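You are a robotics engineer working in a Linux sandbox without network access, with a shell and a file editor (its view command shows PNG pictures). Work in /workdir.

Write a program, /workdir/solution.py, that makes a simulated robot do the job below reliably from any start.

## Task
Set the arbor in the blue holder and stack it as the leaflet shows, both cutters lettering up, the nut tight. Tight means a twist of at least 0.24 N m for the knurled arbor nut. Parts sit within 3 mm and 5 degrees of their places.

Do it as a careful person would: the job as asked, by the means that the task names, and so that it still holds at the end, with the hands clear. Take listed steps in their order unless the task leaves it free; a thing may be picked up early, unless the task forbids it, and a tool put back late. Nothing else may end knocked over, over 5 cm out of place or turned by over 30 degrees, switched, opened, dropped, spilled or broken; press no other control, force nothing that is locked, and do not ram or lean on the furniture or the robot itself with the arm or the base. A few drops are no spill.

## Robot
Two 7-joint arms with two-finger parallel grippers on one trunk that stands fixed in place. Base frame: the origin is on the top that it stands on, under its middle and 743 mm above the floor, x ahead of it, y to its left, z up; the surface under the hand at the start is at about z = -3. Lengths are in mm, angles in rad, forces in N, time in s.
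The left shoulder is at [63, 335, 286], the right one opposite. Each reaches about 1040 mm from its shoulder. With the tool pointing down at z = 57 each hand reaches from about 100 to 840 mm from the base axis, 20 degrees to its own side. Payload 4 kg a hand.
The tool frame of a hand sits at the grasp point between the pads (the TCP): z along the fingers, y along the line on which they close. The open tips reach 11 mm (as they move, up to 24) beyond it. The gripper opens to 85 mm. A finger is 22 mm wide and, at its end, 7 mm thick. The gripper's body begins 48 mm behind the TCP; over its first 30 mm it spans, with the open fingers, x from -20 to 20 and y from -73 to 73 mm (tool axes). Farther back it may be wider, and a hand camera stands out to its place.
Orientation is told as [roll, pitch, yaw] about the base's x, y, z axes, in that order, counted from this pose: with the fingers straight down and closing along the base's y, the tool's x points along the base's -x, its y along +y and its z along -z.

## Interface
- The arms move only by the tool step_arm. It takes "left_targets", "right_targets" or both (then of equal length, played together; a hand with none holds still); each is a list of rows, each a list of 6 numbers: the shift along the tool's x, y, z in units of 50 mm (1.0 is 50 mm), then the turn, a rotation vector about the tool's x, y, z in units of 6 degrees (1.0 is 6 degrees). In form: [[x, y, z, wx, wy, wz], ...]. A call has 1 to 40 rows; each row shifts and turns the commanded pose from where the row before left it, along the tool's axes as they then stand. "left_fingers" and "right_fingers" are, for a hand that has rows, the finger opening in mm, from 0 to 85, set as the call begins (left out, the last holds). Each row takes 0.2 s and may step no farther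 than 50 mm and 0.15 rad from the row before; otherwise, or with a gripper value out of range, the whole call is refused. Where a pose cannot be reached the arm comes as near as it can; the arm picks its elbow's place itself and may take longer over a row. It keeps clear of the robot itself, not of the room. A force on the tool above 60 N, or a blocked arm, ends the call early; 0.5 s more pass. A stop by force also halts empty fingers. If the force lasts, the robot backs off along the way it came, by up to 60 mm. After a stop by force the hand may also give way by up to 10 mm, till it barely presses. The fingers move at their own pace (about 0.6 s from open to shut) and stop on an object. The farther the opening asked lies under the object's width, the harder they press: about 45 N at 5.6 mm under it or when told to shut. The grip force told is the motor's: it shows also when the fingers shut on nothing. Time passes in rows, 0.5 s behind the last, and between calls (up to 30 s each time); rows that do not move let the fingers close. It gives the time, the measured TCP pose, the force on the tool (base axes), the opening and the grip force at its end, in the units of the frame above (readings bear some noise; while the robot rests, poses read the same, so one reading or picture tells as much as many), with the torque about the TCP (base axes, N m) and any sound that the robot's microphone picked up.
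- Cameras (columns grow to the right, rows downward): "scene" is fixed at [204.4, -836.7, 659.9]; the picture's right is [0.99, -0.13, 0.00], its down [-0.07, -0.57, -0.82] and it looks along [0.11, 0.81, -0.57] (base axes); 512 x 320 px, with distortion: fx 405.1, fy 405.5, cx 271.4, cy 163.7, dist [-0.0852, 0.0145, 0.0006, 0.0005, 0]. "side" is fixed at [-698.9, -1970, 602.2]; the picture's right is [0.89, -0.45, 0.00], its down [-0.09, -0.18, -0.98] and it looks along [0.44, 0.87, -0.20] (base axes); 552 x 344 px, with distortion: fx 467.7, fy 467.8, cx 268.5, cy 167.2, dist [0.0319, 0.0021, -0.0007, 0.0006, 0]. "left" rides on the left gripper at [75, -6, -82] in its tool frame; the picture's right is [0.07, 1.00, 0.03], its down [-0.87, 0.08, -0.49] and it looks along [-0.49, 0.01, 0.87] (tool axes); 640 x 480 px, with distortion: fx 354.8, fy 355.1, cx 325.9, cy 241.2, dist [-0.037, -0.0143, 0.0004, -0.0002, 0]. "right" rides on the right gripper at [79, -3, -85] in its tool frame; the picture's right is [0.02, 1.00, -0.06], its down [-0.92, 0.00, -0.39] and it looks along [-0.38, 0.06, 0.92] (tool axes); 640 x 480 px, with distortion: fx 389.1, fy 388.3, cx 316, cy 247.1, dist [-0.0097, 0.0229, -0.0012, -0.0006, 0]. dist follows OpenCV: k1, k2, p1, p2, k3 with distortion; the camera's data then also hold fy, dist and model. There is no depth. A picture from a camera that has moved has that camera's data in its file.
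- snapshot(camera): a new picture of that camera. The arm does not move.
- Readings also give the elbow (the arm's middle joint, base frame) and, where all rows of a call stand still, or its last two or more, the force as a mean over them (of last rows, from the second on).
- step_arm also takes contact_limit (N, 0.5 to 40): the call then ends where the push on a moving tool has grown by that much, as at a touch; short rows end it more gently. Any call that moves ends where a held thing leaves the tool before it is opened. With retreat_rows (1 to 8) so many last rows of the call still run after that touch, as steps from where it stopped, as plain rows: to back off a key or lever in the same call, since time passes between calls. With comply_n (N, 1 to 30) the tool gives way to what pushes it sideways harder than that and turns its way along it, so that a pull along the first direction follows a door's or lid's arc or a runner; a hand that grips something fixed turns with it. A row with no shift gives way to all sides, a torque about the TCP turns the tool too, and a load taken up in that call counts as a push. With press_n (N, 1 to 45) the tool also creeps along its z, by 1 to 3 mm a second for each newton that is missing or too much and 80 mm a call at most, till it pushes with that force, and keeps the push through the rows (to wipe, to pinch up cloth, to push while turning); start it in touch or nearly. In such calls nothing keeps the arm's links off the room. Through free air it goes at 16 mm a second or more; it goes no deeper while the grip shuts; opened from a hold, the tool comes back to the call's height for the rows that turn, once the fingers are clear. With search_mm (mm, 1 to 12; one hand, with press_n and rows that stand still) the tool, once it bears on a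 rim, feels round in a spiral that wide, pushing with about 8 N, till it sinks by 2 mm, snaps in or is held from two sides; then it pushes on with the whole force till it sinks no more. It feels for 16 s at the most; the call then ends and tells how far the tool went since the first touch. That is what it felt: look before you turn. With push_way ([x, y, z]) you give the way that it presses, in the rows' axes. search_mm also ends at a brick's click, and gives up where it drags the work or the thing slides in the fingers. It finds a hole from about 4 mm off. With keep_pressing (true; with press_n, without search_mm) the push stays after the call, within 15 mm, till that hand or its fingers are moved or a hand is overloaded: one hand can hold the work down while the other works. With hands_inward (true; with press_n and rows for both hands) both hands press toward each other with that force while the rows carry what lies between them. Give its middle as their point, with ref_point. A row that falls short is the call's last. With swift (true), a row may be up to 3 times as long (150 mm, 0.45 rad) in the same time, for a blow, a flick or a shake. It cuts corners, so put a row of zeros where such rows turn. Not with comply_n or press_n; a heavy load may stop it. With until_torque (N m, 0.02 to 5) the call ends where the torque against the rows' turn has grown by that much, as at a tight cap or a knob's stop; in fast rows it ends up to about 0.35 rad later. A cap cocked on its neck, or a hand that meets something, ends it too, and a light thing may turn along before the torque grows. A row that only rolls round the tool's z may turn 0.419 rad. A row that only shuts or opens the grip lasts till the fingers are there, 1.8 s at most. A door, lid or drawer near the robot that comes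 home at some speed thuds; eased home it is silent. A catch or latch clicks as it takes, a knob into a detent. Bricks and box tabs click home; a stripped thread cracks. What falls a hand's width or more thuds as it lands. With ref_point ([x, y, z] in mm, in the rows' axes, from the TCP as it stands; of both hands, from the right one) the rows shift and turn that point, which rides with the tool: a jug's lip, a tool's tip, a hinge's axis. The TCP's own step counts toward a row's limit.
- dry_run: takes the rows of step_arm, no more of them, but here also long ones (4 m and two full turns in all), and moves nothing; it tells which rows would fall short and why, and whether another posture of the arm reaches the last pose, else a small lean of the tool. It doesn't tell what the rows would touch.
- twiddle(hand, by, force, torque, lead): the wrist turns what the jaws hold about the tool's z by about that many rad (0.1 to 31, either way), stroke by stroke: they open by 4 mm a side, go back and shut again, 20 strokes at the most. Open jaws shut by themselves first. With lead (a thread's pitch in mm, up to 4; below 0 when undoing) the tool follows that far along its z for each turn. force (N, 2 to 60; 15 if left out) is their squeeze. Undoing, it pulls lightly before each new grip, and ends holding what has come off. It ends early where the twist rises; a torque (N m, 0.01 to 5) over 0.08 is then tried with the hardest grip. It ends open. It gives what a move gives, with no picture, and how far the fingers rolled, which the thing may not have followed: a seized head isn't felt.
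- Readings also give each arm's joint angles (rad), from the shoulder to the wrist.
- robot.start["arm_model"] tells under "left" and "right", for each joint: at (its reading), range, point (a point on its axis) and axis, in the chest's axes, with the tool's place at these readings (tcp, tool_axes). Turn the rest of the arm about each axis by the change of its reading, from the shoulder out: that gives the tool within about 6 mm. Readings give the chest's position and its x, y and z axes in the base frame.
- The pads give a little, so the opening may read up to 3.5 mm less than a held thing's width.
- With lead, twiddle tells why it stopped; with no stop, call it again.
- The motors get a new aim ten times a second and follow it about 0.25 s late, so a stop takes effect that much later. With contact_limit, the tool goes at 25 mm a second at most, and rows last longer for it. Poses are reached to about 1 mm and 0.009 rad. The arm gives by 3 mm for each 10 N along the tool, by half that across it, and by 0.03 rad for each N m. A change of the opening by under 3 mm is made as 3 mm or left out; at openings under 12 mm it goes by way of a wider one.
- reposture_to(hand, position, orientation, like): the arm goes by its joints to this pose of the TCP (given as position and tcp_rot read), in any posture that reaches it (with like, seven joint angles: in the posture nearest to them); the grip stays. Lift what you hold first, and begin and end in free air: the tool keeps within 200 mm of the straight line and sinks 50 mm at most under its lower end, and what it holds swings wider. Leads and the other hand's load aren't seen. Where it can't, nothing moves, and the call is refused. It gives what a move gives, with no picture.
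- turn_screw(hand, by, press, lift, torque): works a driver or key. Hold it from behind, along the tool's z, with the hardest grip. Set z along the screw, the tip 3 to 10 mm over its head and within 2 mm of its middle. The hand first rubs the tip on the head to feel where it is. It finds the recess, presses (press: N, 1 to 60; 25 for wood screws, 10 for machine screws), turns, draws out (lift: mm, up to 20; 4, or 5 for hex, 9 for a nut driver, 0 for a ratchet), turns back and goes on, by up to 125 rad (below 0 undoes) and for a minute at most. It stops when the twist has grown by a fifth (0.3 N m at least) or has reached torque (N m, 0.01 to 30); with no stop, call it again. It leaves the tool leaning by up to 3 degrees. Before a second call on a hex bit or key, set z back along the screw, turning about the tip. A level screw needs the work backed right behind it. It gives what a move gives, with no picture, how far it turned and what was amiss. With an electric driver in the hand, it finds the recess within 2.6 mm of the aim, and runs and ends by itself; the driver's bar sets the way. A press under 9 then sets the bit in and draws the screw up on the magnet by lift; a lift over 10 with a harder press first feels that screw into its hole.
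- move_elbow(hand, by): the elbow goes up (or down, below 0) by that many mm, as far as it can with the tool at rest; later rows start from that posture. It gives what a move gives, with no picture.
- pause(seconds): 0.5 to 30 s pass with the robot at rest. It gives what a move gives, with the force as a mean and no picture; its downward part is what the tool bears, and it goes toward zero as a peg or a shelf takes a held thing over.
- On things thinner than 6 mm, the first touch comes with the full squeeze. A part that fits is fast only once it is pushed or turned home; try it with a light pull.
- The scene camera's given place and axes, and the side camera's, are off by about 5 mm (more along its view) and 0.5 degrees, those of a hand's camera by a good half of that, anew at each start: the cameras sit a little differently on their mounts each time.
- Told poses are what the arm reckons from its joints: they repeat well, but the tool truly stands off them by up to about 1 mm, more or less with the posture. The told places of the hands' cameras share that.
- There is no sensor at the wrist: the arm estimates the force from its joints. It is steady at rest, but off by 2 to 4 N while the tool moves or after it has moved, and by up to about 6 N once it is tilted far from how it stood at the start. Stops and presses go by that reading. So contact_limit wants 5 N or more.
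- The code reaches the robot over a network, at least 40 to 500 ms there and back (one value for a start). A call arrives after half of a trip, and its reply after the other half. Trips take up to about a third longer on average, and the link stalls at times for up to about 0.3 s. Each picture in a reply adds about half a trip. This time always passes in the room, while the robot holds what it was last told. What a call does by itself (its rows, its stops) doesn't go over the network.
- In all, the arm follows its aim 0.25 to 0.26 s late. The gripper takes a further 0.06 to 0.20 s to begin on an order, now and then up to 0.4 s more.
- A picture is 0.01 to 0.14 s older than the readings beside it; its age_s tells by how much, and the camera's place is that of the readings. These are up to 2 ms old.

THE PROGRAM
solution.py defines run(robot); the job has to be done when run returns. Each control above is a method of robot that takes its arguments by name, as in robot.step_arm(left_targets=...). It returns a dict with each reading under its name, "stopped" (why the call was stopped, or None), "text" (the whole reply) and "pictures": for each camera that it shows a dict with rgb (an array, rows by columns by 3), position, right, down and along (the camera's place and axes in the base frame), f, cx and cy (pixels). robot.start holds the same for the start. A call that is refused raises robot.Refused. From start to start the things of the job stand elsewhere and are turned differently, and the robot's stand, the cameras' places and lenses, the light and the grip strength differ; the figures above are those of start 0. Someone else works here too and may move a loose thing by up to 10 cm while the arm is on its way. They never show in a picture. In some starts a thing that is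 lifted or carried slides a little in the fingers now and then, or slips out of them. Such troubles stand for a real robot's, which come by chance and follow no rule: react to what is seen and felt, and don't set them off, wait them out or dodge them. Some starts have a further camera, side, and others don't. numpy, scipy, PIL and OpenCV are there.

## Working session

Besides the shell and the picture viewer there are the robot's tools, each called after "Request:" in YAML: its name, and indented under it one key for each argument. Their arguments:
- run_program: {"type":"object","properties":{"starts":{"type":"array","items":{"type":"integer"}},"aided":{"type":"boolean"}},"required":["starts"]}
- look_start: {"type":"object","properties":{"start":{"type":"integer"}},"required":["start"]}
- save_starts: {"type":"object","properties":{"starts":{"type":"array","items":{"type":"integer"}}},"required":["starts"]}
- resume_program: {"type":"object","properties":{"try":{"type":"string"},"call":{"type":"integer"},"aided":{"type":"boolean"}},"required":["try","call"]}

Start 0 reads:
t: 0.0
left_position: [458.0, 42.3, 363.4]
left_tcp_rot: [-0.002, -0.002, 0.0]
left_contact_force: [0.0, 0.0, 0.0]
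left_torque: [0.0, 0.0, 0.0]
left_finger_gap: 85.3
left_finger_force: 0.1
left_joint angles: [0.541, 0.44, -0.143, 1.117, 0.061, 1.587, 2.471]
left_elbow: [215.0, 243.0, 666.8]
right_position: [507.5, -422.6, 284.7]
right_tcp_rot: [0.0, 0.0, 0.0]
right_contact_force: [0.0, 0.0, 0.0]
right_torque: [0.0, 0.0, 0.0]
right_finger_gap: 85.3
right_finger_force: 0.1
right_joint angles: [0.482, 0.536, 1.127, 1.491, -0.485, 1.419, -2.478]
right_elbow: [258.9, -235.9, 645.0]
chest position: [-0.2, -0.1, 285.8]
chest axes: [[1.0, 0.0001, 0.0], [-0.0001, 1.0, 0.0], [0.0, 0.0, 1.0]]
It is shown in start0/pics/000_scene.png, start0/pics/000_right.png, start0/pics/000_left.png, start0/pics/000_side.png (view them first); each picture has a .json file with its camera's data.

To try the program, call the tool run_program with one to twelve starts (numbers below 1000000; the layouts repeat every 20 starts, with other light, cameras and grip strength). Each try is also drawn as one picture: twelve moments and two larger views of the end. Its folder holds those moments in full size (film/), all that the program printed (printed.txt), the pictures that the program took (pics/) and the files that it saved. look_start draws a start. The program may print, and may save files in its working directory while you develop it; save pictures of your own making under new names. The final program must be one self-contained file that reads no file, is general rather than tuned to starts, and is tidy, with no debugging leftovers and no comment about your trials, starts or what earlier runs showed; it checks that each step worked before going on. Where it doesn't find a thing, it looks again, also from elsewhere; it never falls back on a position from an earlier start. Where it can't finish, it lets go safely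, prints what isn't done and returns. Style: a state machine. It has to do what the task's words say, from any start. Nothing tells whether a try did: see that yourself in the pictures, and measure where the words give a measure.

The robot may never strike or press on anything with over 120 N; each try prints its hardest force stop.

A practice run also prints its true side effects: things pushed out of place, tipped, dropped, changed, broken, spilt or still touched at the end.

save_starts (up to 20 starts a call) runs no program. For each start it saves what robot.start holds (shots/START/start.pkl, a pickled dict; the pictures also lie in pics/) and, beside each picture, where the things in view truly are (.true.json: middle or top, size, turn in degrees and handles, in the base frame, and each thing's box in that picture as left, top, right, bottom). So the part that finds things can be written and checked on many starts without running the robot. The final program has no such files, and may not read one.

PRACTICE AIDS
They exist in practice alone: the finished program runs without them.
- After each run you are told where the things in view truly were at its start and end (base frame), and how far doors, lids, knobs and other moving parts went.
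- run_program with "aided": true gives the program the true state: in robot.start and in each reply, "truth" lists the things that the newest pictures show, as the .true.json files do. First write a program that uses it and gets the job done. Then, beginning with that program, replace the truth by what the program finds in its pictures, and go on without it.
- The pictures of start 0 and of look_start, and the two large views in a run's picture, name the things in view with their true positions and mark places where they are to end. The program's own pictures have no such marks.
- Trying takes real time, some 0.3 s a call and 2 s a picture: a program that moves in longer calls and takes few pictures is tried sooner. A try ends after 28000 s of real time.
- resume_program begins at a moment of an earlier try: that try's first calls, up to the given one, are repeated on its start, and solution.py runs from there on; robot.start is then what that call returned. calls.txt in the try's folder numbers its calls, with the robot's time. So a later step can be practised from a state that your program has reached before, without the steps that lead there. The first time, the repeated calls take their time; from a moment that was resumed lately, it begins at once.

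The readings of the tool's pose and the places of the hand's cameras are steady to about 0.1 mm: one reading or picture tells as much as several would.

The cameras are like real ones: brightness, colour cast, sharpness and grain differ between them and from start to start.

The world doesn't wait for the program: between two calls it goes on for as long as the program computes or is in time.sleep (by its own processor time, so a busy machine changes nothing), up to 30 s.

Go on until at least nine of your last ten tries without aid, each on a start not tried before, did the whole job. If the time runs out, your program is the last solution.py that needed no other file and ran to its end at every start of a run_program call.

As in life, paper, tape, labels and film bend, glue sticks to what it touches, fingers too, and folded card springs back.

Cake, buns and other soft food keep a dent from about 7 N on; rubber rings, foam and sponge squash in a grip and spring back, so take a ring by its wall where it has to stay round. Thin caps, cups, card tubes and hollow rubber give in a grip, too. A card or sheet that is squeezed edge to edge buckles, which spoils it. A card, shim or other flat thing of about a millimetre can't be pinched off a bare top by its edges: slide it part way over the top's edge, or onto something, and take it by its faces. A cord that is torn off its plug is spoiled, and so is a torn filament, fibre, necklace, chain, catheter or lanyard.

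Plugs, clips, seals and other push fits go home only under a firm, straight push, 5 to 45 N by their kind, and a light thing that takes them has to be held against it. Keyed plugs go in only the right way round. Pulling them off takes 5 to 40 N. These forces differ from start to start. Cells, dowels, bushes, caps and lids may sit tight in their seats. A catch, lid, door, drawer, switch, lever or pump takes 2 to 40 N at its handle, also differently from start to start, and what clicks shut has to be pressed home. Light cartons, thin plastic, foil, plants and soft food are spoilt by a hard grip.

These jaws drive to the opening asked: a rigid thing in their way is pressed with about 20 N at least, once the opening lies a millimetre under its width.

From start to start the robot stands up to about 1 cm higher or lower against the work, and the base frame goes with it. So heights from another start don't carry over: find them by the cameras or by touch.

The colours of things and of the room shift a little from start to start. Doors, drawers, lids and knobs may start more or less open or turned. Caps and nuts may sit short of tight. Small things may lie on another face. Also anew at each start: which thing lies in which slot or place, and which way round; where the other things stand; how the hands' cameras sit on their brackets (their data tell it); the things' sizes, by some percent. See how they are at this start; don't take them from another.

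```bash
cd /workdir; ls -laR . | head -50; for f in start0/pics/*.json; do echo $f; cat $f; echo; done; nproc; free -g; python3 -V
```

```text
.:
total 16
drwxr-xr-x  4 agent agent 4096 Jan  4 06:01 .
drwxr-xr-x 22 root  root  4096 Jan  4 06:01 ..
drwxr-xr-x  2 agent agent 4096 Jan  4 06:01 pics
drwxr-xr-x  3 agent agent 4096 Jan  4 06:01 start0

./pics:
total 8
drwxr-xr-x 2 agent agent 4096 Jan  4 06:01 .
drwxr-xr-x 4 agent agent 4096 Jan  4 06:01 ..

./start0:
total 12
drwxr-xr-x 3 agent agent 4096 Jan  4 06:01 .
drwxr-xr-x 4 agent agent 4096 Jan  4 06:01 ..
drwxr-xr-x 2 agent agent 4096 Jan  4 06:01 pics

./start0/pics:
total 1296
drwxr-xr-x 2 agent agent   4096 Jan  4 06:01 .
drwxr-xr-x 3 agent agent   4096 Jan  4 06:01 ..
-rw-r--r-- 1 agent agent    271 Jan  1  1970 000_left.json
-rw-r--r-- 1 agent agent 437901 Jan  1  1970 000_left.png
-rw-r--r-- 1 agent agent    275 Jan  1  1970 000_right.json
-rw-r--r-- 1 agent agent 375421 Jan  1  1970 000_right.png
-rw-r--r-- 1 agent agent    273 Jan  1  1970 000_scene.json
-rw-r--r-- 1 agent agent 235527 Jan  1  1970 000_scene.png
-rw-r--r-- 1 agent agent    276 Jan  1  1970 000_side.json
-rw-r--r-- 1 agent agent 246378 Jan  1  1970 000_side.png
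start0/pics/000_left.json
{"position": [381.5, 35.6, 445.3], "right": [-0.07, 0.997, -0.0307], "down": [0.8674, 0.0761, 0.4918], "along": [0.4927, 0.0077, -0.8702], "f": 354.8, "cx": 325.9, "cy": 241.2, "fy": 355.1, "dist": [-0.037, -0.0143, 0.0004, -0.0002, 0], "model": "radial", "age_s": 0.019}
start0/pics/000_right.json
{"position": [428.5, -425.8, 370.1], "right": [-0.0222, 0.998, 0.0594], "down": [0.9225, -0.0024, 0.3859], "along": [0.3853, 0.0634, -0.9207], "f": 389.1, "cx": 316.0, "cy": 247.1, "fy": 388.3, "dist": [-0.0097, 0.0229, -0.0012, -0.0006, 0], "model": "radial", "age_s": 0.02}
start0/pics/000_scene.json
{"position": [204.4, -836.7, 659.9], "right": [0.9917, -0.1285, 0.0], "down": [-0.0738, -0.5694, -0.8188], "along": [0.1052, 0.812, -0.5741], "f": 405.1, "cx": 271.4, "cy": 163.7, "fy": 405.5, "dist": [-0.0852, 0.0145, 0.0006, 0.0005, 0], "model": "radial", "age_s": 0.079}
start0/pics/000_side.json
{"position": [-698.9, -1970.0, 602.2], "right": [0.8916, -0.4528, 0.0], "down": [-0.0899, -0.1771, -0.9801], "along": [0.4438, 0.8739, -0.1986], "f": 467.7, "cx": 268.5, "cy": 167.2, "fy": 467.8, "dist": [0.0319, 0.0021, -0.0007, 0.0006, 0], "model": "radial", "age_s": 0.104}
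2
               total        used        free      shared  buff/cache   available
Mem:               3           0           3           0           0           3
Swap:              0           0           0
Python 3.13.15
```

View /workdir/start0/pics/000_scene.png

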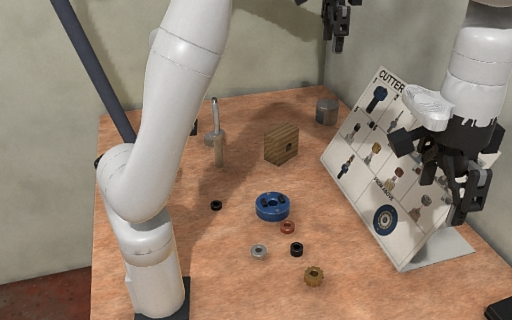

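View /workdir/start0/pics/000_right.png

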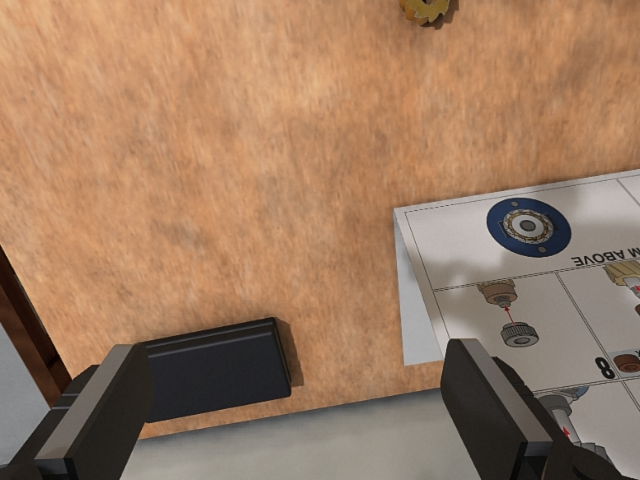

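View /workdir/start0/pics/000_left.png

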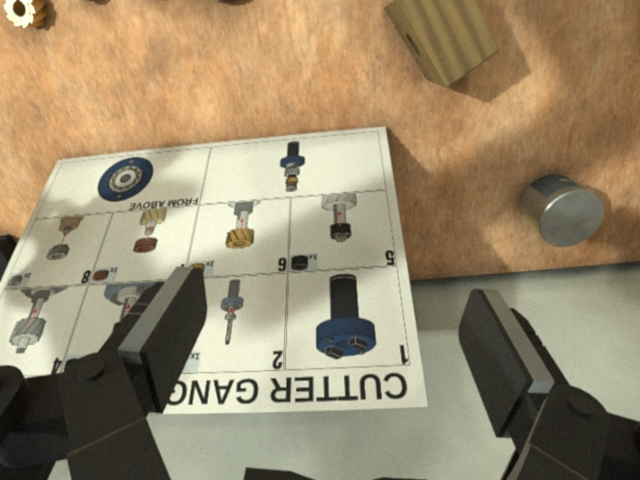

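View /workdir/start0/pics/000_side.png

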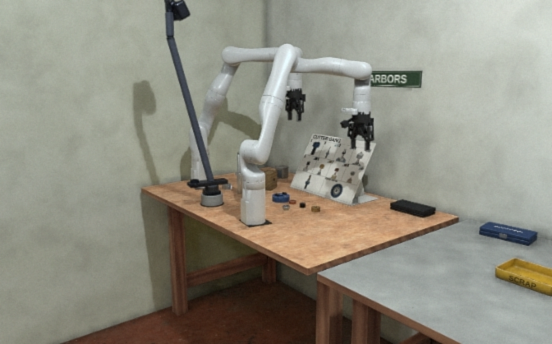

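Request:
look_start:
  start: 0

```text
t: 0.0
left_position: [458.0, 42.3, 363.4]
left_tcp_rot: [-0.002, -0.002, 0.0]
left_contact_force: [0.0, 0.0, 0.0]
left_torque: [0.0, 0.0, 0.0]
left_finger_gap: 85.3
left_finger_force: 0.1
left_joint angles: [0.541, 0.44, -0.143, 1.117, 0.061, 1.587, 2.471]
left_elbow: [215.0, 243.0, 666.8]
right_position: [507.5, -422.6, 284.7]
right_tcp_rot: [0.0, 0.0, 0.0]
right_contact_force: [0.0, 0.0, 0.0]
right_torque: [0.0, 0.0, 0.0]
right_finger_gap: 85.3
right_finger_force: 0.1
right_joint angles: [0.482, 0.536, 1.127, 1.491, -0.485, 1.419, -2.478]
right_elbow: [258.9, -235.9, 645.0]
chest position: [-0.2, -0.1, 285.8]
chest axes: [[1.0, 0.0001, 0.0], [-0.0001, 1.0, 0.0], [0.0, 0.0, 1.0]]
pictures: runs/001_start0/pics/000_scene.png, runs/001_start0/pics/000_right.png, runs/001_start0/pics/000_left.png, runs/001_start0/pics/000_side.png
```

Request:
save_starts:
  starts: [0,1,2,3,4,5,6,7,8,9,10,11,12,13,14,15,16,17,18,19]

```text
shots/0: start.pkl, 
shots/1: start.pkl, pics/000_scene.true.json, pics/000_right.true.json, pics/000_left.true.json, pics/000_side.true.json
shots/2: start.pkl, pics/000_scene.true.json, pics/000_right.true.json, pics/000_left.true.json, pics/000_side.true.json
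shots/3: start.pkl, pics/000_scene.true.json, pics/000_right.true.json, pics/000_left.true.json, pics/000_side.true.json
shots/4: start.pkl, pics/000_scene.true.json, pics/000_right.true.json, pics/000_left.true.json, pics/000_side.true.json
shots/5: start.pkl, pics/000_scene.true.json, pics/000_right.true.json, pics/000_left.true.json, pics/000_side.true.json
shots/6: start.pkl, pics/000_scene.true.json, pics/000_right.true.json, pics/000_left.true.json, pics/000_side.true.json
shots/7: start.pkl, pics/000_scene.true.json, pics/000_right.true.json, pics/000_left.true.json, pics/000_side.true.json
shots/8: start.pkl, pics/000_scene.true.json, pics/000_right.true.json, pics/000_left.true.json, pics/000_side.true.json
shots/9: start.pkl, pics/000_scene.true.json, pics/000_right.true.json, pics/000_left.true.json, pics/000_side.true.json
shots/10: start.pkl, pics/000_scene.true.json, pics/000_right.true.json, pics/000_left.true.json, pics/000_side.true.json
shots/11: start.pkl, pics/000_scene.true.json, pics/000_right.true.json, pics/000_left.true.json, pics/000_side.true.json
shots/12: start.pkl, pics/000_scene.true.json, pics/000_right.true.json, pics/000_left.true.json, pics/000_side.true.json
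shots/13: start.pkl, pics/000_scene.true.json, pics/000_right.true.json, pics/000_left.true.json, pics/000_side.true.json
shots/14: start.pkl, pics/000_scene.true.json, pics/000_right.true.json, pics/000_left.true.json, pics/000_side.true.json
shots/15: start.pkl, pics/000_scene.true.json, pics/000_right.true.json, pics/000_left.true.json, pics/000_side.true.json
shots/16: start.pkl, pics/000_scene.true.json, pics/000_right.true.json, pics/000_left.true.json, pics/000_side.true.json
shots/17: start.pkl, pics/000_scene.true.json, pics/000_right.true.json, pics/000_left.true.json, pics/000_side.true.json
shots/18: start.pkl, pics/000_scene.true.json, pics/000_right.true.json, pics/000_left.true.json, pics/000_side.true.json
shots/19: start.pkl, pics/000_scene.true.json, pics/000_right.true.json, pics/000_left.true.json, pics/000_side.true.json
```

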